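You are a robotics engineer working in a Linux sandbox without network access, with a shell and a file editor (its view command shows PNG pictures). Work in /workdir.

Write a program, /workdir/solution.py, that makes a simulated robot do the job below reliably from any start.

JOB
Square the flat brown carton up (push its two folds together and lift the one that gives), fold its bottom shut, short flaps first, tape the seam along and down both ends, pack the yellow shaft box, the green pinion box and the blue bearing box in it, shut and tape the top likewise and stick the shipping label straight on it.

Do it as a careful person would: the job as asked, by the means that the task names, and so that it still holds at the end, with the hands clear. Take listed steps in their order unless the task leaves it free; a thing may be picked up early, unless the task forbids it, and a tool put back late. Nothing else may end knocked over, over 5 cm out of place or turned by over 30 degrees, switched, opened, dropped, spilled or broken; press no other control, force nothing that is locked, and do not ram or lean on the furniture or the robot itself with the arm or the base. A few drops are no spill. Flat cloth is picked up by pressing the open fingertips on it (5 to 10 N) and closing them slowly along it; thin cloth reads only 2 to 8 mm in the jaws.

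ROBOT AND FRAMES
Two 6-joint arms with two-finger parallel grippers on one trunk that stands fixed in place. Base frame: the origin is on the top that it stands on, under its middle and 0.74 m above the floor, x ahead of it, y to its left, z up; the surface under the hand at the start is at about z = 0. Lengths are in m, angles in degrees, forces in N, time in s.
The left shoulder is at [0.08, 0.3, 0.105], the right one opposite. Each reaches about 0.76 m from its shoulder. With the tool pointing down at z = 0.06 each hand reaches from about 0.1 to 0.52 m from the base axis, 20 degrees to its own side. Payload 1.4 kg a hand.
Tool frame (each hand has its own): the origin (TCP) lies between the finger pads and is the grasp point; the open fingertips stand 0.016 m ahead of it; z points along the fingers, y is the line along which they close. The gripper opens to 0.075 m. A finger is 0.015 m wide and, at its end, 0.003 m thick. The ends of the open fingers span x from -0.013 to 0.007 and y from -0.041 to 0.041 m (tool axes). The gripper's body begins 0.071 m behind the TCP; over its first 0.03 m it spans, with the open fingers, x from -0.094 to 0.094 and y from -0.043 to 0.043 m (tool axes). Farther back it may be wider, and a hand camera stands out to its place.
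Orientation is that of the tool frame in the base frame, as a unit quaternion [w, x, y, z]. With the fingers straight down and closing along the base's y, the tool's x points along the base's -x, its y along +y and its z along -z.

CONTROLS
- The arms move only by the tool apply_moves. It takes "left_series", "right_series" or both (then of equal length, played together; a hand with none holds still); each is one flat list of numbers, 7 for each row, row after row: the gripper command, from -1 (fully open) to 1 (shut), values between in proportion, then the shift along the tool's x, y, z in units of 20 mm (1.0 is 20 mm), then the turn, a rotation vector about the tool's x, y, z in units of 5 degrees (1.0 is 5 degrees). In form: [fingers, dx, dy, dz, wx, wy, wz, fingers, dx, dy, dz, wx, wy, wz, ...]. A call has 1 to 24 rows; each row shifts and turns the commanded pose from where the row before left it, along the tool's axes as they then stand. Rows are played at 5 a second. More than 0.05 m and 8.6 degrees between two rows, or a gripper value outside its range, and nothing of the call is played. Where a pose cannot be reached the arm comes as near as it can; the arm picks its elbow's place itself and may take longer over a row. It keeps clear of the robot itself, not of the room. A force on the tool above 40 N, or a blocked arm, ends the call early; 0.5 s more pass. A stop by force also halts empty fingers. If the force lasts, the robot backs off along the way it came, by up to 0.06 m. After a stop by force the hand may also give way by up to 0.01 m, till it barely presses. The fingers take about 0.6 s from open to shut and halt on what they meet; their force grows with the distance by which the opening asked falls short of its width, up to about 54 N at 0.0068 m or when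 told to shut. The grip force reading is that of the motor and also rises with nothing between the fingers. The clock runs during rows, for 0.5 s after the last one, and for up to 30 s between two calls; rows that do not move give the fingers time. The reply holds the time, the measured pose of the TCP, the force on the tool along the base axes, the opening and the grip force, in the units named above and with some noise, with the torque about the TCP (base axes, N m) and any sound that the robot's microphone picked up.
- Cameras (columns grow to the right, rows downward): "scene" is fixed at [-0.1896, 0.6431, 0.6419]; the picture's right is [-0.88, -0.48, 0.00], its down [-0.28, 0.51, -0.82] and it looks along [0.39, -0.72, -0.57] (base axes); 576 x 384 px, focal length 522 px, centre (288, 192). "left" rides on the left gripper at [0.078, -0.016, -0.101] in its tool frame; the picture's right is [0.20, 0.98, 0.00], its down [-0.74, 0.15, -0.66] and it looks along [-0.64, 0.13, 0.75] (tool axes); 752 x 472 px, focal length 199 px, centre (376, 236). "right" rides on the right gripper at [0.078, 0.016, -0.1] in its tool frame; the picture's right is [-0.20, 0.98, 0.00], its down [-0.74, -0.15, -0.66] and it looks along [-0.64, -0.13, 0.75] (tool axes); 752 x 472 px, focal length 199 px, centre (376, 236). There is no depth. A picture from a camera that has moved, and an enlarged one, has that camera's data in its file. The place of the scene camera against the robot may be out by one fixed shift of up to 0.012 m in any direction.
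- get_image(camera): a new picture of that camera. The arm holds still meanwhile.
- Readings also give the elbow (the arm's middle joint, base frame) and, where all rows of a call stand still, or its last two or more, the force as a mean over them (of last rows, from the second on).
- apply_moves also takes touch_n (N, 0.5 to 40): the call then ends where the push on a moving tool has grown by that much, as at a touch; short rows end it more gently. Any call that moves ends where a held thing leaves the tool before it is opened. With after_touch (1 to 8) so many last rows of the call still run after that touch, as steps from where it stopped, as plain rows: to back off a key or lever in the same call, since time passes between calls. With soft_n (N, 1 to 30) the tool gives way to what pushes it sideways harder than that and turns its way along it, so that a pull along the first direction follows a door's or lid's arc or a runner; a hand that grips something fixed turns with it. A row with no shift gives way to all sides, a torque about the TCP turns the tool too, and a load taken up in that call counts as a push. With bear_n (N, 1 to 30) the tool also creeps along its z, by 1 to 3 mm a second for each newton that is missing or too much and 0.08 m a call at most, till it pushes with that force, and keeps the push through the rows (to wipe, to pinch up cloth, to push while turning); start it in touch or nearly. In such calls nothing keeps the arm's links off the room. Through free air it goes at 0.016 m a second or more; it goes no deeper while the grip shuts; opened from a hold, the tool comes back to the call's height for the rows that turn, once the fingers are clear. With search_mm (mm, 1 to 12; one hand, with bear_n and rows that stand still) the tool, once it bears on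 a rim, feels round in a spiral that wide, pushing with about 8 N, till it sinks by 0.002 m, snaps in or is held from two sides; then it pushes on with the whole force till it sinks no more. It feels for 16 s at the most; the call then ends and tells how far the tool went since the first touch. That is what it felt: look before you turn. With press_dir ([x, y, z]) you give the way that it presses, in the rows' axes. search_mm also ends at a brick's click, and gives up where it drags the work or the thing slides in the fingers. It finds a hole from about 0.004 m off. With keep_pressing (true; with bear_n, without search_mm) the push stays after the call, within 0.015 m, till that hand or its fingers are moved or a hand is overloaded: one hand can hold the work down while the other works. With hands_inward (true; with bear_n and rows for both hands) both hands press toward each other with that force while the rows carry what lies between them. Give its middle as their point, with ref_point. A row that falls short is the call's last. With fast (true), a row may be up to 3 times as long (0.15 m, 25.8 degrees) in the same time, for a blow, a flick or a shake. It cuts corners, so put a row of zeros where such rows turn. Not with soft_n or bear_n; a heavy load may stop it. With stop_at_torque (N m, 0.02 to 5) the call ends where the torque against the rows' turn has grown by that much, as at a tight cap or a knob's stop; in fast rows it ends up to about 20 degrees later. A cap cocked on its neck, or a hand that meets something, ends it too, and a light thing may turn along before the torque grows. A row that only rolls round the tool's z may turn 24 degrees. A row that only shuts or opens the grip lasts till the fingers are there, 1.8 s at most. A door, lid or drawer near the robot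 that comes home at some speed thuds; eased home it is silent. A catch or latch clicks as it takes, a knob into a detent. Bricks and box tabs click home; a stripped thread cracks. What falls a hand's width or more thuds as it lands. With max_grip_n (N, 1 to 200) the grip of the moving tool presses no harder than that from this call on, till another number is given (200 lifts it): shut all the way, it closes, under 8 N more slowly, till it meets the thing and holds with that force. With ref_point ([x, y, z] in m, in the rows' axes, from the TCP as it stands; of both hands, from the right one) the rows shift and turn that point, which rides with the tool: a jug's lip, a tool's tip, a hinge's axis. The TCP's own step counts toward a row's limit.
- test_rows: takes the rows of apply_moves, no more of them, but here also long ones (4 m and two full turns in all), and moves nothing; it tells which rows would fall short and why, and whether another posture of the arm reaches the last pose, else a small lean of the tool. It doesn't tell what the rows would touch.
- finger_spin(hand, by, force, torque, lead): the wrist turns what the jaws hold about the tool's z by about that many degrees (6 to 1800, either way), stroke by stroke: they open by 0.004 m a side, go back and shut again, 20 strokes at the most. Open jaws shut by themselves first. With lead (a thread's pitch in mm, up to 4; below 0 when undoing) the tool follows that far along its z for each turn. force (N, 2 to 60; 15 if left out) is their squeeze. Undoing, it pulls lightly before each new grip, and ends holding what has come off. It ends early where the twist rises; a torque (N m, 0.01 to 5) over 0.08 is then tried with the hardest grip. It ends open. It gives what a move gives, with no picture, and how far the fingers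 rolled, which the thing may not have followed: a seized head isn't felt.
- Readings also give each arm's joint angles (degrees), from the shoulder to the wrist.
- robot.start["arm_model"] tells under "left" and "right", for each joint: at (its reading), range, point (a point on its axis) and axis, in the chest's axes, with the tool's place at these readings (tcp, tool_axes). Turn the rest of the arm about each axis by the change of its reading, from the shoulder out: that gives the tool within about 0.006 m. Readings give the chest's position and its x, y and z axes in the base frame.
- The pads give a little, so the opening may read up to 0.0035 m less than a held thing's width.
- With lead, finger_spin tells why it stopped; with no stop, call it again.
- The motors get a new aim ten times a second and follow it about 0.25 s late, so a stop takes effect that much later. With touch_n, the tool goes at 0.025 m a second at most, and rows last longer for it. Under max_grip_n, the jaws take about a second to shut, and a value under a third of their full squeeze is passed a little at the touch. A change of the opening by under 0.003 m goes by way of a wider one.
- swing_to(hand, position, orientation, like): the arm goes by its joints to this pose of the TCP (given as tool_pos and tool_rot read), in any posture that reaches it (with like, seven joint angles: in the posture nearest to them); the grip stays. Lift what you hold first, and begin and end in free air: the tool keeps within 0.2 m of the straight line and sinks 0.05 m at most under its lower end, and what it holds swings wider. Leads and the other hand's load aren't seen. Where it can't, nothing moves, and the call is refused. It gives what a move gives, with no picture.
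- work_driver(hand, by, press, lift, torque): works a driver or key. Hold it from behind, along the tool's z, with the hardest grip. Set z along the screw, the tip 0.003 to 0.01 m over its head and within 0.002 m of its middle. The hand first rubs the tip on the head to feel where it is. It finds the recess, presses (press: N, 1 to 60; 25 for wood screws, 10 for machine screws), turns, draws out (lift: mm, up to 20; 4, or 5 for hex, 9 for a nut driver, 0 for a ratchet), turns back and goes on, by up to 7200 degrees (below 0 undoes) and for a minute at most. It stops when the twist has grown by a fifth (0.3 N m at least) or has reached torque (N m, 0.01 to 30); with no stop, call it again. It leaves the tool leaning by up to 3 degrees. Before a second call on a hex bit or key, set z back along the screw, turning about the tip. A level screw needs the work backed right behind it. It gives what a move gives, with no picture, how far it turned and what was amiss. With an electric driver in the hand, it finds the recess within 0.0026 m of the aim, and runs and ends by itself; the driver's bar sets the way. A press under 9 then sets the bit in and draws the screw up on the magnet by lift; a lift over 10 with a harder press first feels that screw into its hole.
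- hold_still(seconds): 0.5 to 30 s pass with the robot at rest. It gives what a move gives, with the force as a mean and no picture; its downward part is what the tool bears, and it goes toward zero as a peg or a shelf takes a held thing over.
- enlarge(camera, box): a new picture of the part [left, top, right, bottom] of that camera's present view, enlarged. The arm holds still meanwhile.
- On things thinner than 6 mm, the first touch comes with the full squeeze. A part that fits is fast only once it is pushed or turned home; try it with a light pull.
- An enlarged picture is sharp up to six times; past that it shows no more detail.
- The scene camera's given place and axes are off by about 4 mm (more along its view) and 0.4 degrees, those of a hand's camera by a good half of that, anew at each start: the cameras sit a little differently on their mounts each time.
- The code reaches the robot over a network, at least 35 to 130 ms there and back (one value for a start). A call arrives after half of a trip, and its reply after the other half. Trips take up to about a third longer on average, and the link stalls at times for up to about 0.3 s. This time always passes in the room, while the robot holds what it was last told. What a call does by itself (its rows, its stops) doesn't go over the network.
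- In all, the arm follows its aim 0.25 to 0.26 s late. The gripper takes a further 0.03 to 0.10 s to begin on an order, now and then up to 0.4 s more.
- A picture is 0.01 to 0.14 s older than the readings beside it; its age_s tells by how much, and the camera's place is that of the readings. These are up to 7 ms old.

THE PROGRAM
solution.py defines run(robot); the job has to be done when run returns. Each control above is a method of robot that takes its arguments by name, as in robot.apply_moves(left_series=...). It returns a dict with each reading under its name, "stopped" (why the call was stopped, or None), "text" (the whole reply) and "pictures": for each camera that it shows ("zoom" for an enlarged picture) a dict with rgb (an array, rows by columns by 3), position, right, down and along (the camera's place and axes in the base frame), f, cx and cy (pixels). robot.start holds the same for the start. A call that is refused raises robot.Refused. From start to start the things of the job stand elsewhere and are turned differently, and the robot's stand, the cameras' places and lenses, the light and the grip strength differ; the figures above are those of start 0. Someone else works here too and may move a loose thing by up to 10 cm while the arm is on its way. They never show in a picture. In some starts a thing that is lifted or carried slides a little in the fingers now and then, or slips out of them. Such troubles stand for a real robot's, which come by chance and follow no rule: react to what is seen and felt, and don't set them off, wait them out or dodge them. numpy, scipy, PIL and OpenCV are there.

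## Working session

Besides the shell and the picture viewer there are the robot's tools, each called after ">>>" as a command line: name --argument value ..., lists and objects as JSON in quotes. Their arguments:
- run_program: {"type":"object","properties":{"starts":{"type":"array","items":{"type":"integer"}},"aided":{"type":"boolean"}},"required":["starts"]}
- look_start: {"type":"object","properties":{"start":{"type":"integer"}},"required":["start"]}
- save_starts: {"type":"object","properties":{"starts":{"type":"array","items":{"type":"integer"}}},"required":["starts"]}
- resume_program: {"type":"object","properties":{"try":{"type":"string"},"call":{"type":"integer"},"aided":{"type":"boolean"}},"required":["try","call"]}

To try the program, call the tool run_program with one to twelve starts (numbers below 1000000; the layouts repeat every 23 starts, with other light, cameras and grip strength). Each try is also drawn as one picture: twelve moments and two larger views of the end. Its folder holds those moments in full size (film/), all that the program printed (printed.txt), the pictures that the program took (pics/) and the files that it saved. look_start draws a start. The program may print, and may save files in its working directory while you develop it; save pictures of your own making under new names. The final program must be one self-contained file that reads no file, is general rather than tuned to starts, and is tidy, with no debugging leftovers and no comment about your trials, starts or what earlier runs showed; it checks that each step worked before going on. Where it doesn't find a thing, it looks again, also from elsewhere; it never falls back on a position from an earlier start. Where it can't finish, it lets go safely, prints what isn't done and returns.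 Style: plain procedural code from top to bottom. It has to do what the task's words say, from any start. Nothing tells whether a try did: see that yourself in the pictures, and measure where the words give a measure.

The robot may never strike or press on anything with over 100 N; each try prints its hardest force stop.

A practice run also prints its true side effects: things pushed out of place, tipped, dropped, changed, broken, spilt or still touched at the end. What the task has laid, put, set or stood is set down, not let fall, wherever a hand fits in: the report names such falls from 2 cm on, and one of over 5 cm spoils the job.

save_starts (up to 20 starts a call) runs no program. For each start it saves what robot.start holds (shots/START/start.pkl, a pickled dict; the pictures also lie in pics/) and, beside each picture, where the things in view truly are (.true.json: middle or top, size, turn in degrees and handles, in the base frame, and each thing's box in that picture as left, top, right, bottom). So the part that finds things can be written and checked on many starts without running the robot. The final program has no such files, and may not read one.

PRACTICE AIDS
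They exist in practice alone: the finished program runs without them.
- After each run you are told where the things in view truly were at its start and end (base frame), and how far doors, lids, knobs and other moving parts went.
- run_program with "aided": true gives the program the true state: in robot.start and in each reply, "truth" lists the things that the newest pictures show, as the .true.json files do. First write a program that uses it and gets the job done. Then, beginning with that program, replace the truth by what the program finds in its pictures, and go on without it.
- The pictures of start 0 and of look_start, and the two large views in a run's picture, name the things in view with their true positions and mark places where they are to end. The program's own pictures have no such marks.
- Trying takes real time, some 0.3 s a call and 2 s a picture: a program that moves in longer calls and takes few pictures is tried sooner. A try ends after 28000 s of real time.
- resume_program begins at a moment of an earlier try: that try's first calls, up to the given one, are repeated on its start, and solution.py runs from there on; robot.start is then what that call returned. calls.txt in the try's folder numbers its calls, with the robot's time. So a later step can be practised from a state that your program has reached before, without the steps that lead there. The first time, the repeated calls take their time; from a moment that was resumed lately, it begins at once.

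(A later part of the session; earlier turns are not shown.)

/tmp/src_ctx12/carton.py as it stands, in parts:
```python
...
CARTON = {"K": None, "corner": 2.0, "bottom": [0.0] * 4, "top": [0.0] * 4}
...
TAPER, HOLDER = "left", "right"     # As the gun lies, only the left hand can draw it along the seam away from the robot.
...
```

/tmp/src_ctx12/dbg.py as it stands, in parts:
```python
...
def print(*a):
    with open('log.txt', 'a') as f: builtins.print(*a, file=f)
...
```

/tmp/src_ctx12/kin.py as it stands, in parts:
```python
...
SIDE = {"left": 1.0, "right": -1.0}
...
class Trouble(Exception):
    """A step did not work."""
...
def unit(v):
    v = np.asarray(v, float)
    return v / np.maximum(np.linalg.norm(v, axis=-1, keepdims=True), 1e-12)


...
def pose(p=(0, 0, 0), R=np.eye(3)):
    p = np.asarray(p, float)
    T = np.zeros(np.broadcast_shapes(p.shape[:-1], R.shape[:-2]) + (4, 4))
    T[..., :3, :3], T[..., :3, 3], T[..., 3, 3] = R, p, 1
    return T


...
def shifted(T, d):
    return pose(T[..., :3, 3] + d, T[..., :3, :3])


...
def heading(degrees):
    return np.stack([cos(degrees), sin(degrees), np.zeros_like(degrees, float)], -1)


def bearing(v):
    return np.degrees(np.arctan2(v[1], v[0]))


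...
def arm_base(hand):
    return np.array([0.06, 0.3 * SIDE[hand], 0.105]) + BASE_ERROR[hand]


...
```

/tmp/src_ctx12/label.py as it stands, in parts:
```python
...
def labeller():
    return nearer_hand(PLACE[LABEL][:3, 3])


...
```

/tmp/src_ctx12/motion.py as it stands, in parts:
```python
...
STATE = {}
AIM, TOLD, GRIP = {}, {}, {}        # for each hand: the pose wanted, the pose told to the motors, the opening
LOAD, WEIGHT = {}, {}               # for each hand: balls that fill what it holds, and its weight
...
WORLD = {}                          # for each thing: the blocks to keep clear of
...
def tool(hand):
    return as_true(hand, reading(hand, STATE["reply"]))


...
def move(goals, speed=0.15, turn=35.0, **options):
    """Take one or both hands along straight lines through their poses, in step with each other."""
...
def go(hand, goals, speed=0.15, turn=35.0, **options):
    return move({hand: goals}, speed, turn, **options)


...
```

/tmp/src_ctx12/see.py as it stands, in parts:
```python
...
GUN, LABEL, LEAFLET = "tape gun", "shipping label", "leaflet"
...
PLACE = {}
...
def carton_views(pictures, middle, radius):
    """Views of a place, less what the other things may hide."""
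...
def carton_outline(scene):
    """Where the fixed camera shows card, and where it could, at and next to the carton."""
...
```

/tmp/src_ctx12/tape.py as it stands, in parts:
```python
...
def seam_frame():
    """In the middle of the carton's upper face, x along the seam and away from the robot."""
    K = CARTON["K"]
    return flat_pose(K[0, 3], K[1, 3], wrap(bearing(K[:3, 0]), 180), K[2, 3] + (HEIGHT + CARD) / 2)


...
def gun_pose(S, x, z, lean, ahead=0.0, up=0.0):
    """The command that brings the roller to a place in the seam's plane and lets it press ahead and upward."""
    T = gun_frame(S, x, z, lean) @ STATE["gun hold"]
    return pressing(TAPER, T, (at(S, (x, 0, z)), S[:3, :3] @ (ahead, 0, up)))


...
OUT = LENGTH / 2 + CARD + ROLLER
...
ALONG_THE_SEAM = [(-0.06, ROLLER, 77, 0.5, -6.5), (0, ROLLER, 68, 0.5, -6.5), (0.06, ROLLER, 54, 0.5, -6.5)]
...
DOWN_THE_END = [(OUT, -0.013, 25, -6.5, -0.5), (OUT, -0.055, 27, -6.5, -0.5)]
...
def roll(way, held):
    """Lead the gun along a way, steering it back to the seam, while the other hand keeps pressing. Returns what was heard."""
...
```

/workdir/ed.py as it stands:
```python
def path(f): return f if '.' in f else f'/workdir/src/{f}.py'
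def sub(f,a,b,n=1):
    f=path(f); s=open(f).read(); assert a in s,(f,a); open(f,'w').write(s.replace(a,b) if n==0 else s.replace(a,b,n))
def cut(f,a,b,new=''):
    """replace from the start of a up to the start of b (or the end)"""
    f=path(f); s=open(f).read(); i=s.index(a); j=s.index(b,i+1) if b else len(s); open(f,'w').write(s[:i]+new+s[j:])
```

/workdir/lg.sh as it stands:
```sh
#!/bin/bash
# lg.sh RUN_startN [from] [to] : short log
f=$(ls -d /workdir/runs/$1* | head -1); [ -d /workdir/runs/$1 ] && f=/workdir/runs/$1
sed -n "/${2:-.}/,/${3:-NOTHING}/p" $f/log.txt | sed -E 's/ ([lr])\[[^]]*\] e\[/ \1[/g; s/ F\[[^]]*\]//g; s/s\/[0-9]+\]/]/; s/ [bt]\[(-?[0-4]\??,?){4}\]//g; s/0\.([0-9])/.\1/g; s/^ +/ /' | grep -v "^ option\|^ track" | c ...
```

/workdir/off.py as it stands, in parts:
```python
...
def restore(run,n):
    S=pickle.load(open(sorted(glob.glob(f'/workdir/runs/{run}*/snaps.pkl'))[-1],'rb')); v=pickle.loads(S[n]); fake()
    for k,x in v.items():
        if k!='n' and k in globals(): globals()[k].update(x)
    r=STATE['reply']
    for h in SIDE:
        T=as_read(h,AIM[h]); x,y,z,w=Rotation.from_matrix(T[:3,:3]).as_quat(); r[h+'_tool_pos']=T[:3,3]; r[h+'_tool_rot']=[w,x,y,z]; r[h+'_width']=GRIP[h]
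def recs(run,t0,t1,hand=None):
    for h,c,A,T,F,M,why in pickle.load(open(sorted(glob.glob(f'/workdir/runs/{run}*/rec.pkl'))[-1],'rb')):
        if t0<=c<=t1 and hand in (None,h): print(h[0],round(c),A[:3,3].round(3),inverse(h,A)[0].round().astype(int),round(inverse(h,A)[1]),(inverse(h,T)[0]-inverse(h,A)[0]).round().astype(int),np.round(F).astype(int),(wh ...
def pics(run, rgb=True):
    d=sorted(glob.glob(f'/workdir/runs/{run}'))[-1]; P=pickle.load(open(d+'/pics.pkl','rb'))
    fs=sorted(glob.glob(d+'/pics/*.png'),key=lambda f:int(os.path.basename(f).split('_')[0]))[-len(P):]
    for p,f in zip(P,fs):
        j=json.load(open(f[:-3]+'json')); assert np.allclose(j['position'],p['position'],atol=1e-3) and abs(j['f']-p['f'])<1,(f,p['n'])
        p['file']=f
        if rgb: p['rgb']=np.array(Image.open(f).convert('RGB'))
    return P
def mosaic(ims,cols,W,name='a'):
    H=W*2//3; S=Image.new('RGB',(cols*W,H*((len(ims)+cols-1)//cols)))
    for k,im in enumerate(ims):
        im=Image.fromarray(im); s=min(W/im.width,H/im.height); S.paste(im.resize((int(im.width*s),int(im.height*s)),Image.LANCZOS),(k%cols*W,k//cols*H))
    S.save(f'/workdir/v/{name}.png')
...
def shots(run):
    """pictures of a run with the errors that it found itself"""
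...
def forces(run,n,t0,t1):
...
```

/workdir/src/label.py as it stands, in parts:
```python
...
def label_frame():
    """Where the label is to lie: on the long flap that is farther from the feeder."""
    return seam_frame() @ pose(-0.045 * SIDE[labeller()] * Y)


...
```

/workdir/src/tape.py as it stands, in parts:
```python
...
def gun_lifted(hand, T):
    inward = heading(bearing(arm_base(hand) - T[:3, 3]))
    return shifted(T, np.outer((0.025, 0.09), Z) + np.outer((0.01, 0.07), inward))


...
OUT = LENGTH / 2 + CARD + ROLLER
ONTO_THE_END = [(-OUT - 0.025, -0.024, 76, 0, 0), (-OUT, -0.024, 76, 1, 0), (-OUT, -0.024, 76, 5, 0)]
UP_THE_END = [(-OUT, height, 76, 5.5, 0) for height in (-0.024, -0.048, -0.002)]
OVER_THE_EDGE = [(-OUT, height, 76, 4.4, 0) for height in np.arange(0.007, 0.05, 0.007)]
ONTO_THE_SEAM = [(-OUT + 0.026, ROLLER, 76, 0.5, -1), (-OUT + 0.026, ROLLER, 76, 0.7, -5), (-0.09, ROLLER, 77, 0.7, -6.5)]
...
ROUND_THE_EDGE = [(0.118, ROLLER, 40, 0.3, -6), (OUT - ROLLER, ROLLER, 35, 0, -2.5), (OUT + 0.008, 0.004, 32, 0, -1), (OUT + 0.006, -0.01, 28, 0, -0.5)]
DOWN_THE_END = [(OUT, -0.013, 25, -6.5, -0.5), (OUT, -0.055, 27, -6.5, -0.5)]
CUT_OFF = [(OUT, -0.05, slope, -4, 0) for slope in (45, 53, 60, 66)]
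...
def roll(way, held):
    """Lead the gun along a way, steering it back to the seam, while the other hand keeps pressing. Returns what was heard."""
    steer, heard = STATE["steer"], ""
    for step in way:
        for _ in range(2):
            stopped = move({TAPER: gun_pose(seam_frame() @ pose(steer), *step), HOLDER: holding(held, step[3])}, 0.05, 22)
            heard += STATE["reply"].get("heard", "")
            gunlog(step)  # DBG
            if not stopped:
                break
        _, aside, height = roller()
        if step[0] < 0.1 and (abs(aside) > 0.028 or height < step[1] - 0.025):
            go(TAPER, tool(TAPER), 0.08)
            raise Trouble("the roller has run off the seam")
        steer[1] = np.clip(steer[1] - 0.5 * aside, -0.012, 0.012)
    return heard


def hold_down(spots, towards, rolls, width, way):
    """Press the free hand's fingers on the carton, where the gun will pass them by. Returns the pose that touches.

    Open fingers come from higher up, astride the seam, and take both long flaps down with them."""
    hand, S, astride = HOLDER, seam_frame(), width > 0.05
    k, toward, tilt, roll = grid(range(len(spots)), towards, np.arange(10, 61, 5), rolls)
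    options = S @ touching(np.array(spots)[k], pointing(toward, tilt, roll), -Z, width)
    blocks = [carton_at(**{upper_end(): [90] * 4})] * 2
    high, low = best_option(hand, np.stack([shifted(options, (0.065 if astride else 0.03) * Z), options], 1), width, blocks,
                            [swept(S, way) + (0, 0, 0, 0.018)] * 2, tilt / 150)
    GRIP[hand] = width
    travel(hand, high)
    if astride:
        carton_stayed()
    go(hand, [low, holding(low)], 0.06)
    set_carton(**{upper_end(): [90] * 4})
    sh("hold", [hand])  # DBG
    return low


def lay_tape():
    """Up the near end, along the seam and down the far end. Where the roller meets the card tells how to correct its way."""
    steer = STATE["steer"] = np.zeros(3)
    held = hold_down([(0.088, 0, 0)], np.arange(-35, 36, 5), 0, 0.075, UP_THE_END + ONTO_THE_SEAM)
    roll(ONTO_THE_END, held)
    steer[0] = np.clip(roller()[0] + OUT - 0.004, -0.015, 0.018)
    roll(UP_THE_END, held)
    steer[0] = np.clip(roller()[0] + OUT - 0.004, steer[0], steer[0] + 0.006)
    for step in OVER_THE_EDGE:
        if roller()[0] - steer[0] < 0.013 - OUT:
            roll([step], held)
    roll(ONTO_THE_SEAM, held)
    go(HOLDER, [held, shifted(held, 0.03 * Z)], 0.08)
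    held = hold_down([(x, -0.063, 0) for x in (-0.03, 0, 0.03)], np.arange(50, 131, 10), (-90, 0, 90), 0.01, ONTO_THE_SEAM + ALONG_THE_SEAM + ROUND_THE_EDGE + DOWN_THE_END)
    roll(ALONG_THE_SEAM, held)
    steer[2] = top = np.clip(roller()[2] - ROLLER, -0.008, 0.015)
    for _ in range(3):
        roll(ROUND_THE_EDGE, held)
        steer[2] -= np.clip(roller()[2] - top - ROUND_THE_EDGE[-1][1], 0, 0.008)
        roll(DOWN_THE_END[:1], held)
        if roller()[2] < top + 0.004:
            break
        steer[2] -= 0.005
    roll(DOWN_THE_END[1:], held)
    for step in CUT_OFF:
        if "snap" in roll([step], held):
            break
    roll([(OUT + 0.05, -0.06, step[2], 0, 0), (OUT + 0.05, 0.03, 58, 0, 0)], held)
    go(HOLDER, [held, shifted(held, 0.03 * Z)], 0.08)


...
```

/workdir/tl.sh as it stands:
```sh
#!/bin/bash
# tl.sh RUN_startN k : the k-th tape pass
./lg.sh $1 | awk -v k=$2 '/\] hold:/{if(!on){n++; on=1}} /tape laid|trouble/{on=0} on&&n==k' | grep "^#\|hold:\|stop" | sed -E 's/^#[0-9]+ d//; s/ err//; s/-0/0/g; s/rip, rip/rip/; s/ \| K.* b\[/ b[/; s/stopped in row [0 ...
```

```bash
cd /workdir; python3 - <<'E'
exec(open('off.py').read())
for n,t in ((227,370),(292,485),(445,750)):
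    forces('071_start27',n,t,t+15); print()
E
```

```text
371 l [-163 4 -23] f[-0.2 -3.4 -1.8] F[1 1 2] tq[ 2.4 -0. 0.6 -0.1 -0.2 0.3] | r [80 3 0] f[ 1.1 -0.6 -12. ] F[ 0 0 -10]
372 l [-138 1 -21] f[ 0.8 -3.6 -2.1] F[ 1 -1 6] tq[ 2.7 0.1 0.9 -0. -0.1 0. ] | r [80 3 -1] f[ 0.2 -0.9 -13.6] F[ -2 -1 -12]
374 l [-135 1 -22] f[ 4.5 -4.1 -2.3] F[4 0 4] tq[ 4.1 0.3 0.9 0.3 0.4 -0.8] | r [80 3 0] f[ -1. -1. -12.7] F[ -4 -2 -11]
374 l [-135 1 -22] f[ 4.7 -4.2 -2.5] F[4 1 2] tq[ 3.4 0.9 0.5 0.3 0.6 -0.9] | r [80 3 0] f[ -1.2 -1. -12.6] F[ -4 -2 -11]
376 l [-135 0 -47] f[ 4.8 -3.7 -2.2] F[4 0 2] tq[ 3.6 0.7 0.3 0.3 0.6 -0.8] | r [80 3 0] f[ -1.2 -1.1 -12.5] F[ -3 -2 -10]
377 l [-134 3 -9] f[ 4.9 -2.2 -0.6] F[ 4 -1 6] tq[ 3.5 0.5 -0.7 0.3 0.7 -0.8] | r [80 3 0] f[ -1.2 -1.1 -12.5] F[ -3 -1 -11]
378 l [-134 2 2] f[ 3.8 -3.2 -1.3] F[2 0 4] tq[ 3.6 0.6 -0.4 0.2 0.4 -0.6] | r [80 3 0] f[ -0.9 -1. -12.8] F[ -2 -2 -11]
379 l [-113 0 15] f[ 1.5 -3.5 -2.7] F[ 0 -2 6] tq[ 2.8 1. 0.3 0.2 0.1 -0. ] | r [80 2 0] f[ -0.8 -0.9 -12.9] F[ -2 -2 -11]
380 l [-111 -3 15] f[-0.1 -2.7 -2.7] F[2 0 3] tq[ 2.4 0.7 1.1 0.2 -0.2 0.2] | r [80 2 0] f[ 1. -0.4 -12. ] F[ 0 0 -9]
382 l [-111 0 13] f[ 0.3 -3.1 -6.8] F[-1 1 -2] tq[ 2.5 2.3 2.7 1.1 -0.1 0. ] | r [80 2 0] f[ 0.9 -0.3 -12.1] F[ 0 -1 -10]
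383 l [-96 -1 12] f[ 0.8 -2. -7.6] F[ 1 3 -5] tq[ 2.6 2.5 3.4 1.5 -0.2 -0.1] | r [80 2 0] f[ 0.9 -0.3 -12.1] F[ 1 0 -9]

485 r [74 -3 0] f[ 2.4 1. -14.3] F[ -1 0 -12]
487 l [-163 5 -25] f[-0.1 -3.2 -1.6] F[2 1 2] tq[ 2.6 -0. 0.4 -0.1 -0.2 0.3] | r [77 -3 0] f[ 2.8 1.3 -13.5] F[ 0 0 -11]
488 l [-137 0 -24] f[ 0.8 -1.4 -0.7] F[3 0 4] tq[ 2.6 -0.6 0.7 0. -0. 0.1] | r [75 -3 0] f[ 1.9 0.8 -13.8] F[ 0 0 -10]
489 l [-129 0 -25] f[ 3.9 -1.4 -0.9] F[4 2 2] tq[ 3.4 -0.3 0.7 0.4 0.5 -0.6] | r [73 -2 0] f[ 1.4 0.8 -13.5] F[ -2 -1 -11]
490 l [-127 0 -24] f[ 4.5 -1.8 -1.2] F[5 1 2] tq[ 3.8 -0.1 0.7 0.4 0.6 -0.8] | r [72 -2 0] f[ 1.3 0.6 -13.4] F[ -1 1 -12]
492 l [-127 0 -46] f[ 4.5 -2.8 -2. ] F[ 6 -1 1] tq[ 3.7 -0. 1.2 0.4 0.5 -0.8] | r [72 -2 0] f[ 1.3 0.6 -13.4] F[ 0 0 -12]
493 l [-125 3 -7] f[ 4.5 -1.8 -0.7] F[5 0 6] tq[ 3.6 0.1 -0.1 0.3 0.5 -0.8] | r [72 -2 0] f[ 1.4 0.6 -13.4] F[ -1 0 -12]
494 l [-124 1 4] f[ 3.8 -1.9 -0.8] F[ 2 -2 8] tq[ 3.4 0.2 -0.1 0.3 0.4 -0.7] | r [72 -3 0] f[ 1.9 1. -13.9] F[ 1 1 -10]
495 l [-119 -1 15] f[ 3.1 -2.1 -1.6] F[ 2 -1 3] tq[ 3. 0.5 0.3 0.3 0.4 -0.5] | r [71 -2 0] f[ 1.9 0.9 -13.8] F[ 0 0 -12]
496 l [-98 4 17] f[ 1.1 -2. -1.6] F[0 0 6] tq[ 2.7 0.9 -0.5 0.2 -0. 0. ] | r [72 -3 0] f[ 1.8 1.1 -13.8] F[ 0 0 -11]
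497 l [-99 -3 16] f[-0.3 -2.3 -2.7] F[1 1 0] tq[ 2.5 0.7 1.1 0.2 -0.3 0.2] | r [75 -4 0] f[ 3.4 1.7 -14.1] F[ 1 1 -11]
498 l [-101 -2 14] f[ 0.2 -1.4 -6.1] F[0 0 0] tq[ 2.6 1.9 2.7 1.2 -0.2 0.1] | r [76 -3 0] f[ 3.2 1.7 -14. ] F[ 1 0 -11]
500 l [-86 1 13] f[ 0.7 -2.3 -7.9] F[ 0 0 -2] tq[ 2.5 3. 3.1 1.5 -0.1 -0.1] | r [76 -3 0] f[ 3.2 1.7 -14. ] F[ 0 1 -10]

751 l [-163 5 -24] f[-0.2 -3.9 -2. ] F[2 1 3] tq[ 2.8 -0.2 0.6 -0.1 -0.3 0.3] | r [78 -5 1] f[ 2.3 1.3 -13.4] F[ 0 0 -11]
752 l [-136 1 -24] f[ 0.7 -2.4 -1.3] F[1 1 3] tq[ 2.6 -0. 0.4 0. -0.1 0.1] | r [77 -4 0] f[ 1.5 0.8 -15.1] F[ -1 0 -11]
754 l [-133 1 -25] f[ 4.4 -3.1 -1.6] F[ 4 -1 6] tq[ 4. -0.1 0.7 0.3 0.4 -0.7] | r [77 -4 0] f[ 0.3 0.7 -14.2] F[ -3 0 -13]
754 l [-134 1 -25] f[ 4.8 -3.4 -1.8] F[3 0 3] tq[ 3.9 0.3 0.5 0.3 0.5 -0.8] | r [77 -4 0] f[ 0.1 0.6 -14. ] F[ -2 -1 -12]
756 l [-134 0 -48] f[ 4.7 -3.5 -2. ] F[4 0 4] tq[ 3.9 0.2 0.7 0.3 0.5 -0.8] | r [77 -4 0] f[ 0.1 0.6 -14. ] F[ -2 0 -12]
757 l [-133 4 -8] f[ 4.9 -3.3 -1.1] F[ 3 -2 7] tq[ 4.3 0.2 -0.1 0.2 0.5 -0.8] | r [77 -4 0] f[ 0.1 0.6 -14. ] F[ -3 1 -12]
758 l [-132 -2 7] f[ 3.5 -2.7 -1.5] F[4 0 4] tq[ 3.6 0.1 0.5 0.3 0.3 -0.5] | r [77 -4 0] f[ 0.4 0.7 -14.3] F[ -2 0 -12]
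759 l [-118 -2 16] f[ 1.8 -2.2 -2. ] F[ 1 -1 3] tq[ 3.3 0.3 0.5 0.4 0.1 -0.1] | r [77 -4 0] f[ 0.5 0.7 -14.3] F[ -1 -2 -12]
760 l [-111 -3 17] f[ 0. -1.8 -2.5] F[0 1 2] tq[ 2.7 0.7 0.8 0.4 -0.2 0.2] | r [78 -5 0] f[ 2.2 1.4 -13.4] F[ 0 0 -10]
762 l [-111 -2 15] f[ 0.4 -1.2 -6. ] F[ 1 2 -3] tq[ 2.3 1.6 3. 1.2 -0.1 0. ] | r [78 -5 0] f[ 2.1 1.4 -13.5] F[ 0 -1 -11]
763 l [-96 1 14] f[ 0.8 -2.1 -7.8] F[ 3 2 -4] tq[ 3.3 2.3 3.7 1.5 -0.2 -0.1] | r [78 -5 0] f[ 2.1 1.4 -13.4] F[ 0 -1 -11]
```

```bash
cd /workdir; ./tl.sh 071_start39 2 | cut -c1-1100; echo;  ./tl.sh 071_start48 2 | cut -c1-700; echo; ./tl.sh 071_start48 3 | cut -c1-1100;  echo; ./tl.sh 071_start28 2 | cut -c1-1300; python3 - <<'E'
exec(open('off.py').read())
P=pics('071_start46',rgb=False)
print([(p['n'],p['camera']) for p in P if 325<p['n']<345])
E
```

```text
[650] hold: r[39 38 64] 17d b[90?,90,90,90] t[90,90,90,51];[1 6 -1] a77[-5 5 -7] K[5 9] 3 ;[9 2 -2] a78[-5 5 -6] K[5 9] 3 ;[12 2 -3] a78[-7 5 -5] K[5 9] 3 rip;[13 1 -2] a78[-8 5 -5] K[6 10] 2 ;[13 -2 4] a77[-7 6 -4] K[6 10] 2 rip;[18 5 -10] a78[-7 5 -5] K[11 12] 0 rip;[18 1 -7] a78[-7 5 -5] K[11 12] 0 ;[31 -5 0] a79[-7 6 -5] K[11 12] 0 ;[18 -3 3] a77[-5 5 -5] K[11 12] 0 ;[18 0 1] a77[-4 5 -4] K[11 12] 0 ;[13 1 1] a77[-5 5 -3] K[11 12] 0 ;[670] hold: r[7 20 40] 9d w.0090 b[90,90,90,90] t[90,90,90,51];[11 -1 0] a77[-5 5 -3] K[11 12] 0 ;[9 2 0] a68[-6 4 -2] K[11 12] 0 snap;[7 -1 0] a53[-7 3 -1] K[11 12] 0 ;[7 -1 -1] a39[-8 3 -1] K[11 12] 0 ;[7 -1 1] a34[-7 3 0] K[11 12] 0 ;[10 -1 -5] a32[-6 3 -2] K[11 12] 0 ;[12 -3 0] a29[-6 3 -1] K[11 12] 0 ;[9 -1 0] a25[-3 4 -1] K[9 12] 1 rip;[8 1 3] a26[-3 5 -1] K[9 12] 1 rip, snap, rip;[8 2 0] a44[-2 4 -2] K[9 12] 1 ;[9 -3 8] a51[-1 4 -3] K[9 12] 1 snap, rip;[9 -1 0] a53[-5 3 -3] K[9 12] 1 ;[11 2 -3] a57[-5 5 -3] K[9 12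] 1 snap;

[775] hold: r[0 0 0] 0d b[90?,90?,90?,90?] t[89,70,89,63]; stop: (right hand): the arm was blocked (hand on something outside);[ 7 23 -31] a80[-3 -2 -3] K[-21 -1] -3 ; stop: (right hand): the arm was blocked (hand on something outside);[ 7 21 -31] a79[-3 -2 -4] K[-22 -4] -7 ;

[866] hold: r[45 53 61] 19d b[90?,90?,90?,90?] t[90,90,90,89];[4 3 -5] a78[-3 -12 -9] K[-1 -6] 1 ;[3 -1 -3] a78[-6 -11 -11] K[-1 -6] 1 ;[6 0 -3] a78[-7 -10 -11] K[-1 -6] 1 ;[7 0 -3] a78[-7 -10 -10] K[-1 -6] 1 ;[7 -2 1] a78[-6 -10 -11] K[-1 -6] 1 ;[ 7 4 -10] a78[-7 -10 -11] K[-1 -6] 1 rip;[7 3 -8] a78[-8 -11 -11] K[-1 -6] 1 ;[7 1 -6] a78[-7 -10 -12] K[-1 -6] 1 ;[32 -4 1] a81[-5 -11 -11] K[-1 -5] 1 ;[10 -7 9] a78[-3 -11 -10] K[-1 -6] 1 ;[11 -4 8] a78[-4 -12 -8] K[-1 -6] 1 ;[2 -3 7] a78[-5 -11 -8] K[-1 -6] 1 ;[886] hold: r[11 34 44] 12d b[90?,90?,90?,90?] t[90,53,90,90];[0 0 7] a77[-5 -11 -8] K[-1 -6] 1 ;[0 2 6] a69[-6 -11 -8] K[-1 -6] 1 snap;[-1 4 6] a55[-9 -11 -7] K[-1 -6] 1 ;[-2 5 5] a40[-10 -11 -6] K[-1 -6] 1 ;[-1 1 5] a35[-10 -10 -6] K[-1 -6] 1 ;[4 -1 2] a33[-10 -12 -7] K[-1 -6] 1 ;[5 -1 7] a30[-10 -12 -6] K[-1 -6] 1 ;[3 0 6] a27[-7 -10 -6] K[-1 -6] 1 ;[3 0 9] a27[-7 -9 -6] K[-1 -6] 1 ;[1 2 4] a45[-4 -9 -9] K[-2 -5] 1 ;[3 2 6] a53[-4 -9 -9] K[-2 -5] 1 ;[5 -2 9] a60[-2 -10 -10] K[-2 -5] 1 ;[6 -4 14] a66[-1 -10 -10] K[-2 -5] 1 ;[2 2 8] a66[-6 -11 -11] K[-2 -5] 1 ;[5 1 7] a60[-6 -11 -

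[661] hold: r[30 45 51] 15d b[90,90,90,90] t[90,90,90,90]; stop: (left hand): the arm was blocked;[16 23 -36] a81[-3 7 -9] K[4 4] 0 ;[-1 0 -3] a76[-4 6 -10] K[4 4] 0 ;[7 -2 -1] a77[-4 5 -9] K[4 4] 0 ;[11 1 -2] a77[-6 5 -8] K[4 4] 0 rip;[12 1 -2] a77[-7 6 -7] K[4 4] 0 ;[11 -2 1] a77[-6 5 -7] K[4 4] 0 rip, snap, rip;[12 4 -9] a77[-7 6 -8] K[4 4] 0 snap, rip;[12 2 -8] a76[-7 6 -8] K[4 4] 0 ;[21 -3 2] a77[-6 5 -8] K[4 4] 0 ;[40 0 -3] a80[-5 6 -7] K[4 4] 0 ;[12 -4 6] a76[-5 6 -7] K[4 4] 0 ;[9 -1 4] a75[-3 5 -5] K[4 4] 0 rip;[4 -1 3] a76[-5 5 -4] K[4 4] 0 rip;[685] hold: r[10 32 43] 11d w.0090 b[90,90,90,90] t[90,90,90,90];[5 0 2] a76[-4 4 -4] K[4 3] 0 rip;[2 0 1] a67[-4 4 -2] K[4 3] 0 rip;[1 -2 0] a52[-6 4 -2] K[4 3] 0 rip;[1 -2 -1] a38[-7 3 0] K[4 3] 0 rip;[1 -1 -1] a33[-6 4 0] K[4 3] 0 ;[4 -2 -7] a31[-6 2 -1] K[4 3] 0 ;[5 -2 -3] a28[-6 4 -1] K[4 3] 0 ;[3 -2 -1] a25[-2 5 0] K[4 3] 0 rip;[3 -2 1] a26[-2 5 -1] K[4 3] 0 rip, snap, rip;[2 1 -3] a43[-2 5 -3] K[4 3] 0 ;[3 1 -2] a50[-1 5 -3] K[4 3] 0 snap;[3 0 -4] a52[-4 3 -3] K[4 3] 0 ;[6 3 -6] a57[-2 5 -3] K[4 3] 0 ;
[(329, 'left'), (330, 'right'), (331, 'scene'), (334, 'left'), (341, 'scene')]
```

```bash
cd /workdir; W=170 ./lg.sh 071_start48 | awk '/pack the boxes/{on=1} /trouble/{if(on)exit} on' | cut -c1-170; python3 - <<'E'
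exec(open('off.py').read())
restore('071_start48',470)
recs('071_start48',768,780,'right')
P=shots('071_start46')
A=[p for p in P if p['n'] in (331,341)]
ims=[]
for p in A:
    CARTON.update(p['snap']['CARTON']); WORLD.update(p['snap']['WORLD']); PLACE.update(p['snap']['PLACE']); LOAD.update(p['snap']['LOAD']); GRIP.update(p['snap']['GRIP']); STATE['reply']=p['reply']
    b,s=carton_outline(p); v,=carton_views([p], CARTON["K"][:3, 3], 0.32)
    im=v['rgb'].copy().astype(np.uint8); im[~s]//=3; ims+=[p['rgb'],im]
mosaic(ims,4,400)
E
```

```text
== call 429: pack the boxes
 pair 2097 1327 cost 3.37 .44 room .045
[692] bent: l[-14 -16 23] 4d r[24 16 13] 7d | K[.246 -.009 .052] yaw28 up+z~0 c90 b[90,90,90,90] t[122,4,149,1?]
[694] held: l[9 -24 37] 8d r[1 -3 -4] 1d | K[.246 -.009 .052] yaw28 up+z~0 c90 b[90,90,90?,90] t[124,4,88,1]
[702] bent: l[9 -24 37] 8d r[9 -2 14] 4d | K[.246 -.009 .052] yaw28 up+z~0 c90 b[90,90,90?,90] t[124,5,88,45]
[706] free: l[-5 -3 4] 0d r[0 -1 -2] 1d | K[.246 -.009 .052] yaw28 up+z~0 c90 b[90,90,90?,90] t[84,-1,88,22]
 carton .96 c92 err [1 0 1] [0 0 1] c2.4
 carton .98 c92 err [1 0 1] [0 0 1] c2.4
== call 446: flaps
 pair 1207 871 cost .10 .19 room .029
[727] bent: l[3 -16 25] 5d r[27 24 47] 14d | K[.245 -.001 .052] yaw30 up+z~0 c90 b[90?,90,90,90] t[90,89,90,90]
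[729] free: l[-5 -2 3] 1d r[-1 -2 -2] 1d | K[.245 -.001 .052] yaw30 up+z~0 c90 b[90?,90,90,90] t[87,50,88,53]
 carton .91 c92 err [0 0 1] [0 0 1] c2.0
 carton .93 c92 err [0 0 1] [0 0 1] c2.0
== call 458: flaps
== call 458: fold the top shut
 saw tape gun left [.437 .162] .84 err [0 2] .4
 settle left .013 2.5
 stop: stopped in row 1 (left hand): the held thing left the tool; the commanded pose is now the measured one
 saw tape gun left [.381 .127] .80 err [-1  2] .4
 saw tape gun left [.382 .129] .82 err [-1  4] .6
 stop: stopped in row 14 (right hand): the arm was blocked (hand on something outside); the commanded pose is now the measured one
[775] hold: r[0 0 0] 0d | K[.226 -.016 .052] yaw31 up+z~0 c90 b[90?,90?,90?,90?] t[89,70,89,63]
 stop: stopped in row 12 (right hand): the arm was blocked (hand on something outside); the commanded pose is now the measured one
#482 d[ 7 23 -31] a80 err[-3 -2 -3] K[-21 -1] -3 
 stop: stopped in row 12 (right hand): the arm was blocked (hand on something outside); the commanded pose is now the measured one
#483 d[ 7 21 -31] a79 err[-3 -2 -4] K[-22 -4] -7 
Could not tape the top: the roller has run off the seam.
 at tape_seam:2069 with_gun:2026 lay_tape:1991 roll:1962
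r 771 [0.315 0.03  0.184] [ 46  -1 104  28  15  13] 56 [ 0  0 -1  0  1  0] [2 0 2] 
r 775 [0.321 0.044 0.138] [ 46   0 117   9  16  13] 58 [0 0 0 0 0 0] [0 1 2] stopped in row 14 (right hand)
r 778 [0.322 0.043 0.139] [ 46   0 117   9  16  12] 57 [0 0 0 0 0 0] [0 2 3] stopped in row 12 (right hand)
```

View /workdir/v/a.png

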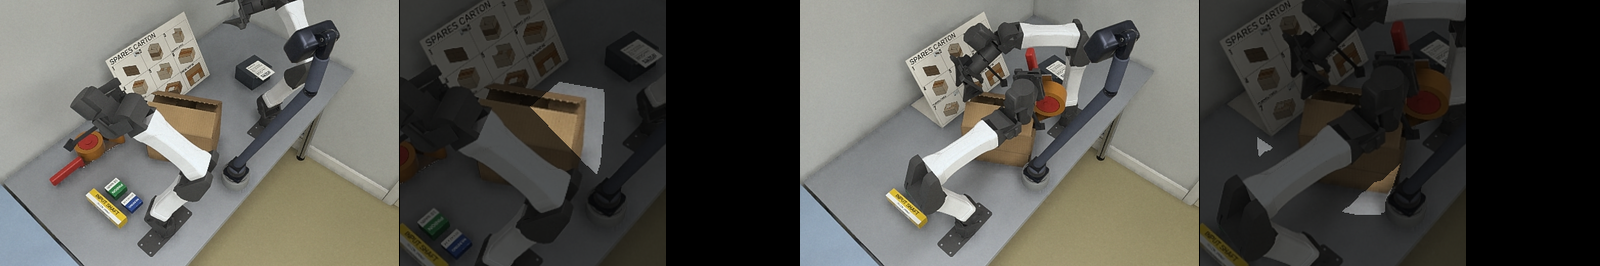

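```bash
cd /workdir; W=190 ./lg.sh 071_start46 | awk '/: tape the top/{on=1} on' | cut -c1-190; cat src/pictures.py | sed -n 1,92p | grep -n "def look" -A22;  grep -n "def overview" -A10 src/*.py; grep -n "def view_of" -A14 src/*.py
```

```text
== call 679: tape the top
 pair 2752 1467 cost .93 .71 room .168
[1141] squeeze: l[30 8 0] 7d r[-16 -19 -13] 6d | K[.243 .003 .052] yaw26 up+z~0 c90 b[90?,90,90?,90?] t[90,90,90,90]
[1143] half: l[24 11 -5] 6d r[-19 -31 -20] 8d | K[.253 -.009 .052] yaw46 up+z~0 c90 b[90?,90,90?,90?] t[90,90,90,90]
[1145] carried: l[13 10 -5] 5d r[-21 -35 -15] 8d | K[.256 -.01 .052] yaw68 up+z~0 c90 b[90?,90,90?,90?] t[90,90,90,90]
 carton .96 c92 err [4 2 1] [0 0 1] c1.8
 carton .98 c92 err [4 2 1] [0 0 1] c1.8
[1154] brought: | K[.256 -.01 .052] yaw68 up+z~0 c90 b[90?,90?,90?,90?] t[90,90,90,90]
 saw shipping label right [ .221 -.47 ] .88 err [-2  2] .1
 pinch -25 39 1 1.12
 stop: stopped in row 1 (right hand): the force on the tool passed its limit at 40 N (the readings are from after the stop); the commanded pose is now the measured one
 label lifted (array([-445.,  -82.,    6.]), 15, 45, [.075, .148])  .0
 settle right .014 2.8
 label above (array([ 3., 56., 57.]), 3, 35, [.135, .191])  .0
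 label pressed (array([-5., 55.,  7.]), 3, 1, [.105, .122])  .0
 label pressed (array([-6., 56., -1.]), 3, 0, [.105, .105])  .01
 label pressed (array([-8., 54., -1.]), 4, 0, [.105, .105])  .01
 carton .85 c90 err [4 1 1] [0 0 1] c.2
 carton .84 c92 err [4 1 1] [0 0 1] c1.5
 carton .78 c92 err [4 1 1] [0 0 1] c1.5
 label end (array([-4., 57., -1.]), 3, 0, [.105, .105])  .01
 label seen [106. 120.] [ 69. 105.] .0 7080
== call 733: stick the label on
 pair 2743 1307 cost .71 .39 room .222
[1233] squeeze: l[17 13 -6] 5d r[-16 -17 -9] 7d | K[.257 -.012 .052] yaw69 up+z~0 c90 b[90?,90?,90?,90?] t[90,90,90,90]
[1236] half: l[15 12 -9] 5d r[-16 -23 -21] 8d | K[.252 .084 .052] yaw71 up+z~0 c90 b[90?,90?,90?,90?] t[90,90,90,90]
[1239] carried: l[14 17 -11] 7d r[-10 -22 -26] 8d | K[.234 .191 .052] yaw73 up+z~0 c90 b[90?,90?,90?,90?] t[90,90,90,90]
 carton .86 c92 err [1 5 1] [0 0 1] c1.8
 carton .86 c92 err [2 3 1] [0 0 1] c1.8
 carton .78 c92 err [2 3 1] [0 0 1] c1.8
[1253] brought: | K[.234 .191 .052] yaw73 up+z~0 c90 b[90?,90?,90?,90?] t[90,90,90,90]
 pair 2662 1478 cost .72 .14 room .248
[1265] squeeze: l[14 18 -6] 6d r[-6 -24 -27] 7d | K[.234 .193 .052] yaw73 up+z~0 c90 b[90?,90?,90?,90?] t[90?,90,90,90]
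[1266] half: l[18 18 -8] 7d r[-2 -24 -26] 7d | K[.233 .194 .052] yaw72 up+z~0 c90 b[90?,90?,90?,90?] t[90?,90,90,90]
[1268] carried: l[18 19 -10] 8d r[1 -25 -27] 7d | K[.229 .196 .052] yaw72 up+z~0 c90 b[90?,90?,90?,90?] t[90?,90,90,90]
 carton .87 c92 err [0 6 1] [0 0 1] c1.8
 carton .77 c92 err [0 6 1] [0 0 1] c1.8
[1277] brought: | K[.229 .196 .052] yaw72 up+z~0 c90 b[90?,90?,90?,90?] t[90,90,90,90]
 hand over [ .28 -.06] -150 1.49
 saw tape gun left [.415 .142] .82 err [0 2] .2
 saw tape gun left [ .109 -.116] .86 err [6 2] -.1
 saw tape gun right [ .108 -.114] .90 err [6 4] -.2
 TEXT 1324 the right upper arm leant on something, up to 5 N
 TEXT 1329 right hand out of reach, approached as far as the arm can: row 1 (row 1: the arm can't take that pose from this posture; short by .0 m and 3.0 degrees)
 stop: out of reach, approached as far as the arm can: row 1 (row 1: the arm can't take that pose from this posture; short by .0 m and 3.0 degrees)
 saw tape gun right [ .126 -.365] .77 err [-3 -8] 1.8
 settle right .003 3.8
 saw leaflet 3 [ .523 -.161] .00 err [ 4 -1] .6
 pair 679 435 cost .44 .28 room .367
 touch [-.0044 -.0038] True
 touch [-.003  -.0028] True
[1357] dragged: l[38 -15 36] 11d r[17 0 19] 5d | K[.229 .196 .052] yaw72 up+z~0 c90 b[90?,90?,90?,90?] t[90,90,90,90]
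 saw leaflet 3 [ .386 -.149] .00 err [3 1] .2
 settle left .012 1.7
== call 817: put things back
Done.
== call 817: end
83:def look(hand, eye, target):
84-    """Take a hand's camera near a place and picture a target from there, clear of the fingers."""
85-    toward, tilt, roll, k = grid(np.arange(0, 360, 20), np.arange(0, 91, 15), np.arange(-120, 121, 30), range(5))
86-    easy = arm_base(hand) + 0.2 * heading(bearing(target - arm_base(hand))) + 0.22 * Z
87-    eyes = eye + np.outer((0, 0.15, 0.35, 0.6, 1), easy - eye)[k]
88-    options = placing(eyes, pointing(toward, tilt, roll), EYE[hand][:3, 3])
89-    seen = np.einsum("nji,nj->ni", (options @ EYE[hand])[:, :3, :3], unit(target - eyes))
90-    extra = 6 * (1 - seen @ unit((0, -0.42, 1))) + 0.3 * k
91-    travel(hand, best_option(hand, options[extra < 2, None], GRIP[hand], None, [body_now(OTHER[hand])], extra[extra < 2], ())[0])
92-    return take(hand)
src/pictures.py:76:def overview():
src/pictures.py-77-    """Pictures of the work place from both hands at rest."""
src/pictures.py-78-    for hand in SIDE:
src/pictures.py-79-        travel(hand, rest_pose(hand))
src/pictures.py-80-    return [take(hand) for hand in SIDE]
src/pictures.py-81-
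src/pictures.py-82-
src/pictures.py-83-def look(hand, eye, target):
src/pictures.py-84-    """Take a hand's camera near a place and picture a target from there, clear of the fingers."""
src/pictures.py-85-    toward, tilt, roll, k = grid(np.arange(0, 360, 20), np.arange(0, 91, 15), np.arange(-120, 121, 30), range(5))
src/pictures.py-86-    easy = arm_base(hand) + 0.2 * heading(bearing(target - arm_base(hand))) + 0.22 * Z
src/fit.py:47:def view_of(picture, middle, radius, size=260):
src/fit.py-48-    """The picture as if the camera had looked straight at a place."""
src/fit.py-49-    eye = picture["pose"][:3, 3]
src/fit.py-50-    f = size / 2 / np.tan(np.arcsin(min(0.8, radius / np.linalg.norm(middle - eye))))
src/fit.py-51-    view = {"pose": pose(eye, frame(middle - eye, picture["pose"][:3, 1])), "f": f, "cx": size / 2, "cy": size / 2}
src/fit.py-52-    return {**view, **sampled(picture, eye + rays(view, pixel_grid((size, size)))), "sharp": min(1.0, picture["f"] / f)}
src/fit.py-53-
src/fit.py-54-
src/fit.py-55-def hulls(view, shape):
src/fit.py-56-    pixels = np.int32(16 * project(view, np.vstack([points for points, _ in shape])).clip(-2000, 2000))
src/fit.py-57-    return [cv2.convexHull(corners) for corners in np.split(pixels, np.cumsum([len(points) for points, _ in shape])[:-1])]
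src/fit.py-58-
src/fit.py-59-
src/fit.py-60-def painted(view, shape):
src/fit.py-61-    canvas = np.zeros_like(view["seen"])
```

```bash
cd /workdir; grep -n "passed its limit" runs/071_start46/calls.txt | cut -c1-200; sed -n '700,712p' runs/071_start46/calls.txt | cut -c1-160; python3 - <<'E'
exec(open('off.py').read())
restore('071_start46',700)
recs('071_start46',1158,1180,'right')
print(PLACE[LABEL].round(3))
restore('071_start48',660); print(PLACE[LABEL].round(3))
E
W=150 ./lg.sh 071_start48 | grep "label\|pinch";  W=150 ./lg.sh 071_start58 | grep "label\|pinch"; W=150 ./lg.sh 071_start27 | grep "label\|pinch"
```

```text
700 1169.8 s apply_moves
701 1174.1 s apply_moves
702 1177.1 s apply_moves
703 1177.2 s get_image
704 1180.8 s apply_moves
705 1183.2 s apply_moves
706 1185.4 s apply_moves
707 1187.0 s hold_still
708 1188.3 s apply_moves
709 1190.5 s apply_moves
710 1195.7 s apply_moves
711 1197.9 s apply_moves
712 1198.7 s apply_moves
r 1160 [ 0.151 -0.454  0.191] [-107  -26  125   78   45  -35] 7 [ 1  0  0 -1  1 -1] [ 0 -1  1] 
r 1163 [ 0.154 -0.438  0.103] [-108  -52  154   49   50  -16] 15 [ 1  0  0 -2 -1 -2] [-1  0  2] 
r 1165 [ 0.176 -0.456  0.083] [-94 -51 161  30  42 -33] 14 [ 0  0  0 -2  0 -1] [-3  0  2] 
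r 1166 [ 0.176 -0.466  0.098] [-94 -51 159  29  42 -34] 16 [0 0 0 0 0 0] [-1  0  4] stopped in row 1 (right hand):
r 1170 [ 0.136 -0.45   0.163] [-114  -43  138   64   52   -7] 20 [ 1  1  2 -1 -2  0] [ 1  0 -1] 
r 1177 [ 0.195 -0.026  0.192] [ 69 -46 147  16 -25 -90] 25 [-1  0 -1  0  0  0] [-1  2  2] 
[[ 0.988  0.156  0.     0.221]
 [-0.156  0.988  0.    -0.47 ]
 [ 0.     0.     1.     0.075]
 [ 0.     0.     0.     1.   ]]
[[ 0.907  0.42   0.     0.324]
 [-0.42   0.907  0.    -0.417]
 [ 0.     0.     1.     0.075]
 [ 0.     0.     0.     1.   ]]
 saw shipping label 22 [ .325 -.419] .54 err [2 3] 179.4
 saw shipping label 22 [ .324 -.417] .89 err [1 5] .2
 saw shipping label right [ .319 -.42 ] .87 err [-4  2] -.4
 pinch -30 33 -1 .76
 label lifted (array([-368., -165.,   21.]), -4, 41, [.095, .159])  .0002
 label above (array([-1., 51., 56.]), 1, 36, [.134, .19])  .0002
 label pressed (array([-8., 48.,  6.]), 1, 0, [.105, .12])  .0002
 label pressed (array([-10.,  48.,  -1.]), 1, 0, [.105, .106])  .0103
 label pressed (array([-10.,  48.,  -1.]), 1, 0, [.105, .106])  .0103
 label end (array([-11.,  48.,  -1.]), 1, 0, [.105, .106])  .0103
 label seen [101. 118.] [ 74. 102.] .0 7543
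== call 700: stick the label on
 saw shipping label 22 [ .31  -.507] .89 err [1 0] .7
 saw shipping label right [ .306 -.506] .91 err [-3  1] -.4
 pinch -30 33 -1 .76
 label lifted (array([-437., -188.,   23.]), -14, 41, [.097, .161])  .0004
 label above (array([ 1., 50., 56.]), 0, 35, [.135, .19])  .0004
 label pressed (array([-7., 48.,  6.]), 1, 0, [.105, .12])  .0004
 label pressed (array([-9., 49., -1.]), 1, 0, [.105, .105])  .0101
 label pressed (array([-9., 49., -1.]), 1, 0, [.105, .105])  .0101
 label end (array([-9., 48., -1.]), 1, 0, [.105, .105])  .0101
 label seen [101. 118.] [103.  74.] .0 7749
== call 566: stick the label on
 saw shipping label 22 [.004 .663] .92 err [3 3] -.5
 saw shipping label left [.002 .66 ] .89 err [1 0] .2
 pinch -25 33 1 .6
 label lifted (array([ 52., 699.,  18.]), -6, 46, [.083, .164])  .0003
 label above (array([ -8., -49.,  58.]), 1, 36, [.136, .192])  .0003
 label pressed (array([-16., -50.,   9.]), 1, 7, [.105, .125])  .0003
 label pressed (array([-18., -49.,  -1.]), 1, 0, [.105, .106])  .0102
 label pressed (array([-18., -49.,  -1.]), 1, 0, [.105, .106])  .0102
 label end (array([-17., -48.,  -1.]), 2, 0, [.105, .106])  .0102
 label seen [ 96. 118.] [ 74. 100.] .0 7410
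== call 704: stick the label on
```

```bash
cd /workdir; python3 - <<'E'
exec(open('ed.py').read())
sub('label','pose(-0.045 * SIDE[labeller()] * Y)','pose(-0.04 * SIDE[labeller()] * Y)')
sub('tape','''    inward = heading(bearing(arm_base(hand) - T[:3, 3]))
    return shifted(T, np.outer((0.025, 0.09), Z) + np.outer((0.01, 0.07), inward))
''','''    """Two poses on the way up from the table; far out, the hand has to come nearer as it rises."""
    inward = (arm_base(hand) - T[:3, 3]) * (1, 1, 0)
    nearer = np.clip(np.linalg.norm(inward) - 0.3, 0, 0.07)
    return shifted(T, np.outer((0.025, 0.09), Z) + np.outer((nearer / 7, nearer), unit(inward)))
''')
sub('tape','''OVER_THE_EDGE = [(-OUT, height, 76, 4.4, 0) for height in np.arange(0.007, 0.05, 0.007)]''',
'''OVER_THE_EDGE = [(-OUT, height, 76, 4.4 if height > 0.01 else 5.5, 0) for height in np.arange(0.007, 0.05, 0.007)]''')
sub('tape','''ONTO_THE_END = [(-OUT - 0.025, -0.024, 76, 0, 0), (-OUT, -0.024, 76, 1, 0), (-OUT, -0.024, 76, 5, 0)]
UP_THE_END = [(-OUT, height, 76, 5.5, 0) for height in (-0.024, -0.048, -0.002)]''','''ONTO_THE_END = [(-OUT - 0.025, -0.024, 76, 0, 0), (-OUT, -0.024, 76, 1, 0), (-OUT, -0.024, 76, 5, 0)]
UP_THE_END = [(-OUT, height, 76, 5.5, 0) for height in (-0.024, -0.048, -0.02, -0.002)]''')
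sub('tape','''DOWN_THE_END = [(OUT, -0.013, 25, -6.5, -0.5), (OUT, -0.055, 27, -6.5, -0.5)]''','''DOWN_THE_END = [(OUT, -0.013, 25, -6.5, -0.5), (OUT, -0.035, 26, -6.5, -0.5), (OUT, -0.055, 27, -6.5, -0.5)]''')
sub('tape','''    for step in way:
        for _ in range(2):
            stopped = move({TAPER: gun_pose(seam_frame() @ pose(steer), *step), HOLDER''','''    for step in np.multiply(way, (1, 1, 1, STATE["harder"], 1)):
        for _ in range(2):
            stopped = move({TAPER: gun_pose(seam_frame() @ pose(steer), *step), HOLDER''')
sub('tape','''def hold_down(''','''def stick(way, held):
    """Lead the gun along a way, and at each step push harder until the tape is heard coming off the roll."""
    for step in way:
        roll([step], held)
        for more in (0, 0, 0.15, 0.15, 0.15):
            STATE["harder"] = min(1.45, STATE["harder"] + more)
            if "rip" in roll([step], held):
                break
        else:
            go(TAPER, tool(TAPER), 0.08)
            raise Trouble("the tape does not take")


def hold_down(''')
sub('tape','''    steer = STATE["steer"] = np.zeros(3)
''','''    steer = np.zeros(3)
    STATE.update(steer=steer, harder=1.0)
''')
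sub('tape','''    roll(UP_THE_END, held)''','''    stick(UP_THE_END, held)''')
sub('tape','''    roll(ALONG_THE_SEAM, held)
''','''    STATE["harder"] = 1.0
    roll(ALONG_THE_SEAM, held)
''')
sub('tape','''    roll(DOWN_THE_END[1:], held)''','''    stick(DOWN_THE_END, held)''')
E
sed -i 's/ {STATE\[.reply.\].get(.heard.,..)}"/ {STATE["harder"]>1 and round(STATE["harder"],2) or ""} {STATE['"'"'reply'"'"'].get('"'"'heard'"'"','"''"')}"/' src/dbg.py; sed -i "s/{STATE\[\"harder\"\]>1 and round(STATE\[\"harder\"\],2) or \"\"}/{STATE['harder']>1 and round(STATE['harder'],2) or ''}/" src/dbg.py; grep -n harder src/dbg.py | cut -c250-; cat src/dbgtail.py; ./lg.sh 071_start27 | grep "== call" | head -12; ls exp | tail -5; cat exp/e32.py
```

```text
:2]*1000).round()} {wrap(bearing(c['K'][:3,0])-bearing(S[:3,0]),180):.0f} {STATE['harder']>1 and round(STATE['harder'],2) or ''} {STATE['reply'].get('heard','')}".replace('. ',' ').replace('.]',']').replace('[ ','[')))

_run = run
SNAPS = {}
def snap(n):
    keep = {k: v for k, v in STATE.items() if k not in ('robot', 'reply', 'why', 'scene0', 'truth')}
    if 'scene' in keep: keep['scene'] = {k: v for k, v in keep['scene'].items() if np.size(v) < 50}
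    SNAPS[n] = pickle.dumps({'n': n, 'STATE': keep, **{k: globals()[k] for k in ('AIM', 'TOLD', 'WEIGHT', 'GRIP', 'LOAD', 'WORLD', 'CARTON', 'PLACE', 'SEEN', 'CT', 'HOME', 'EYE', 'JOINT_ERROR', 'BASE_ERROR', 'CAMERA_ERROR', 'TINT') if k in globals()}})
class Counting:
    def __init__(s, robot, n): s.__dict__.update(robot=robot, n=n, start=robot.start, Refused=robot.Refused)
    def __getattr__(s, name):
        def call(**k):
            s.n in SNAPS or snap(s.n); reply = getattr(s.robot, name)(**k); s.n += 1
            return reply
        return call
def mark(tag): STATE['tag'] = tag; print(f"== call {STATE['robot'].n}: {tag}")
def run(robot):
    import traceback, base64, zlib
    saved = pickle.loads(zlib.decompress(base64.b64decode(SAVED))) if 'SAVED' in globals() else None
    robot = Counting(robot, saved['n'] if saved else 0)
    if saved:
        connect(robot)
        for k, v in saved.items():
            if k != 'n': globals()[k].update(v)
        if 'TOLD' not in saved: TOLD.update({h: as_read(h, AIM[h]) for h in SIDE})
    try: _run(robot)
    except Exception: print(''.join([l for l in traceback.format_exc().splitlines(True) if '^^' not in l and '~~' not in l][-9:])[-1200:])
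    snap(robot.n); mark('end')
    pickle.dump(REC, open('rec.pkl', 'wb')); pickle.dump(SNAPS, open('snaps.pkl', 'wb')); pickle.dump(PICS, open('pics.pkl', 'wb'))
== call 68: calibrated
== call 70: find the things
== call 114: make room
== call 164: square the carton up
== call 177: stand it bottom up
== call 189: flaps
== call 214: flaps
== call 214: fold the bottom shut
== call 262: tape laid
== call 328: tape laid
== call 394: tape laid
== call 411: trouble
e5.py
e6.py
e7.py
e8.py
e9.py
def tst(h,T):
    step=inv(TOLD[h])@as_read(h,T)
    return STATE['robot'].test_rows(**{h+'_series':[float(v) for v in (1-GRIP[h]/0.0375,*(step[:3,3]/0.02),*(np.degrees(rotvec(step[:3,:3]))/5))]})
def run(robot):
    connect(robot); h='left'; travel(h,tp((0.25,0.2,0.14),-30)); rng=np.random.default_rng(0); out=[]
    while len(out)<700:
        T=tp((rng.uniform(-0.02,0.24),rng.uniform(0.0,0.42),rng.uniform(0.018,0.07)),rng.uniform(0,360),rng.uniform(0,40),rng.uniform(0,360)); q,m=inverse(h,T)
        if m<3: continue
        o=off_itself(h,arm_balls(h,q,np.vstack([finger_balls(0.075),palm_balls(h)])))
        if not -0.005<o<0.07: continue
        r=tst(h,T); out.append((T,o,r['text']))
        if len(out)<4: print({k:v for k,v in r.items() if k!='truth'})
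    pickle.dump(out,open('tests.pkl','wb'))
```

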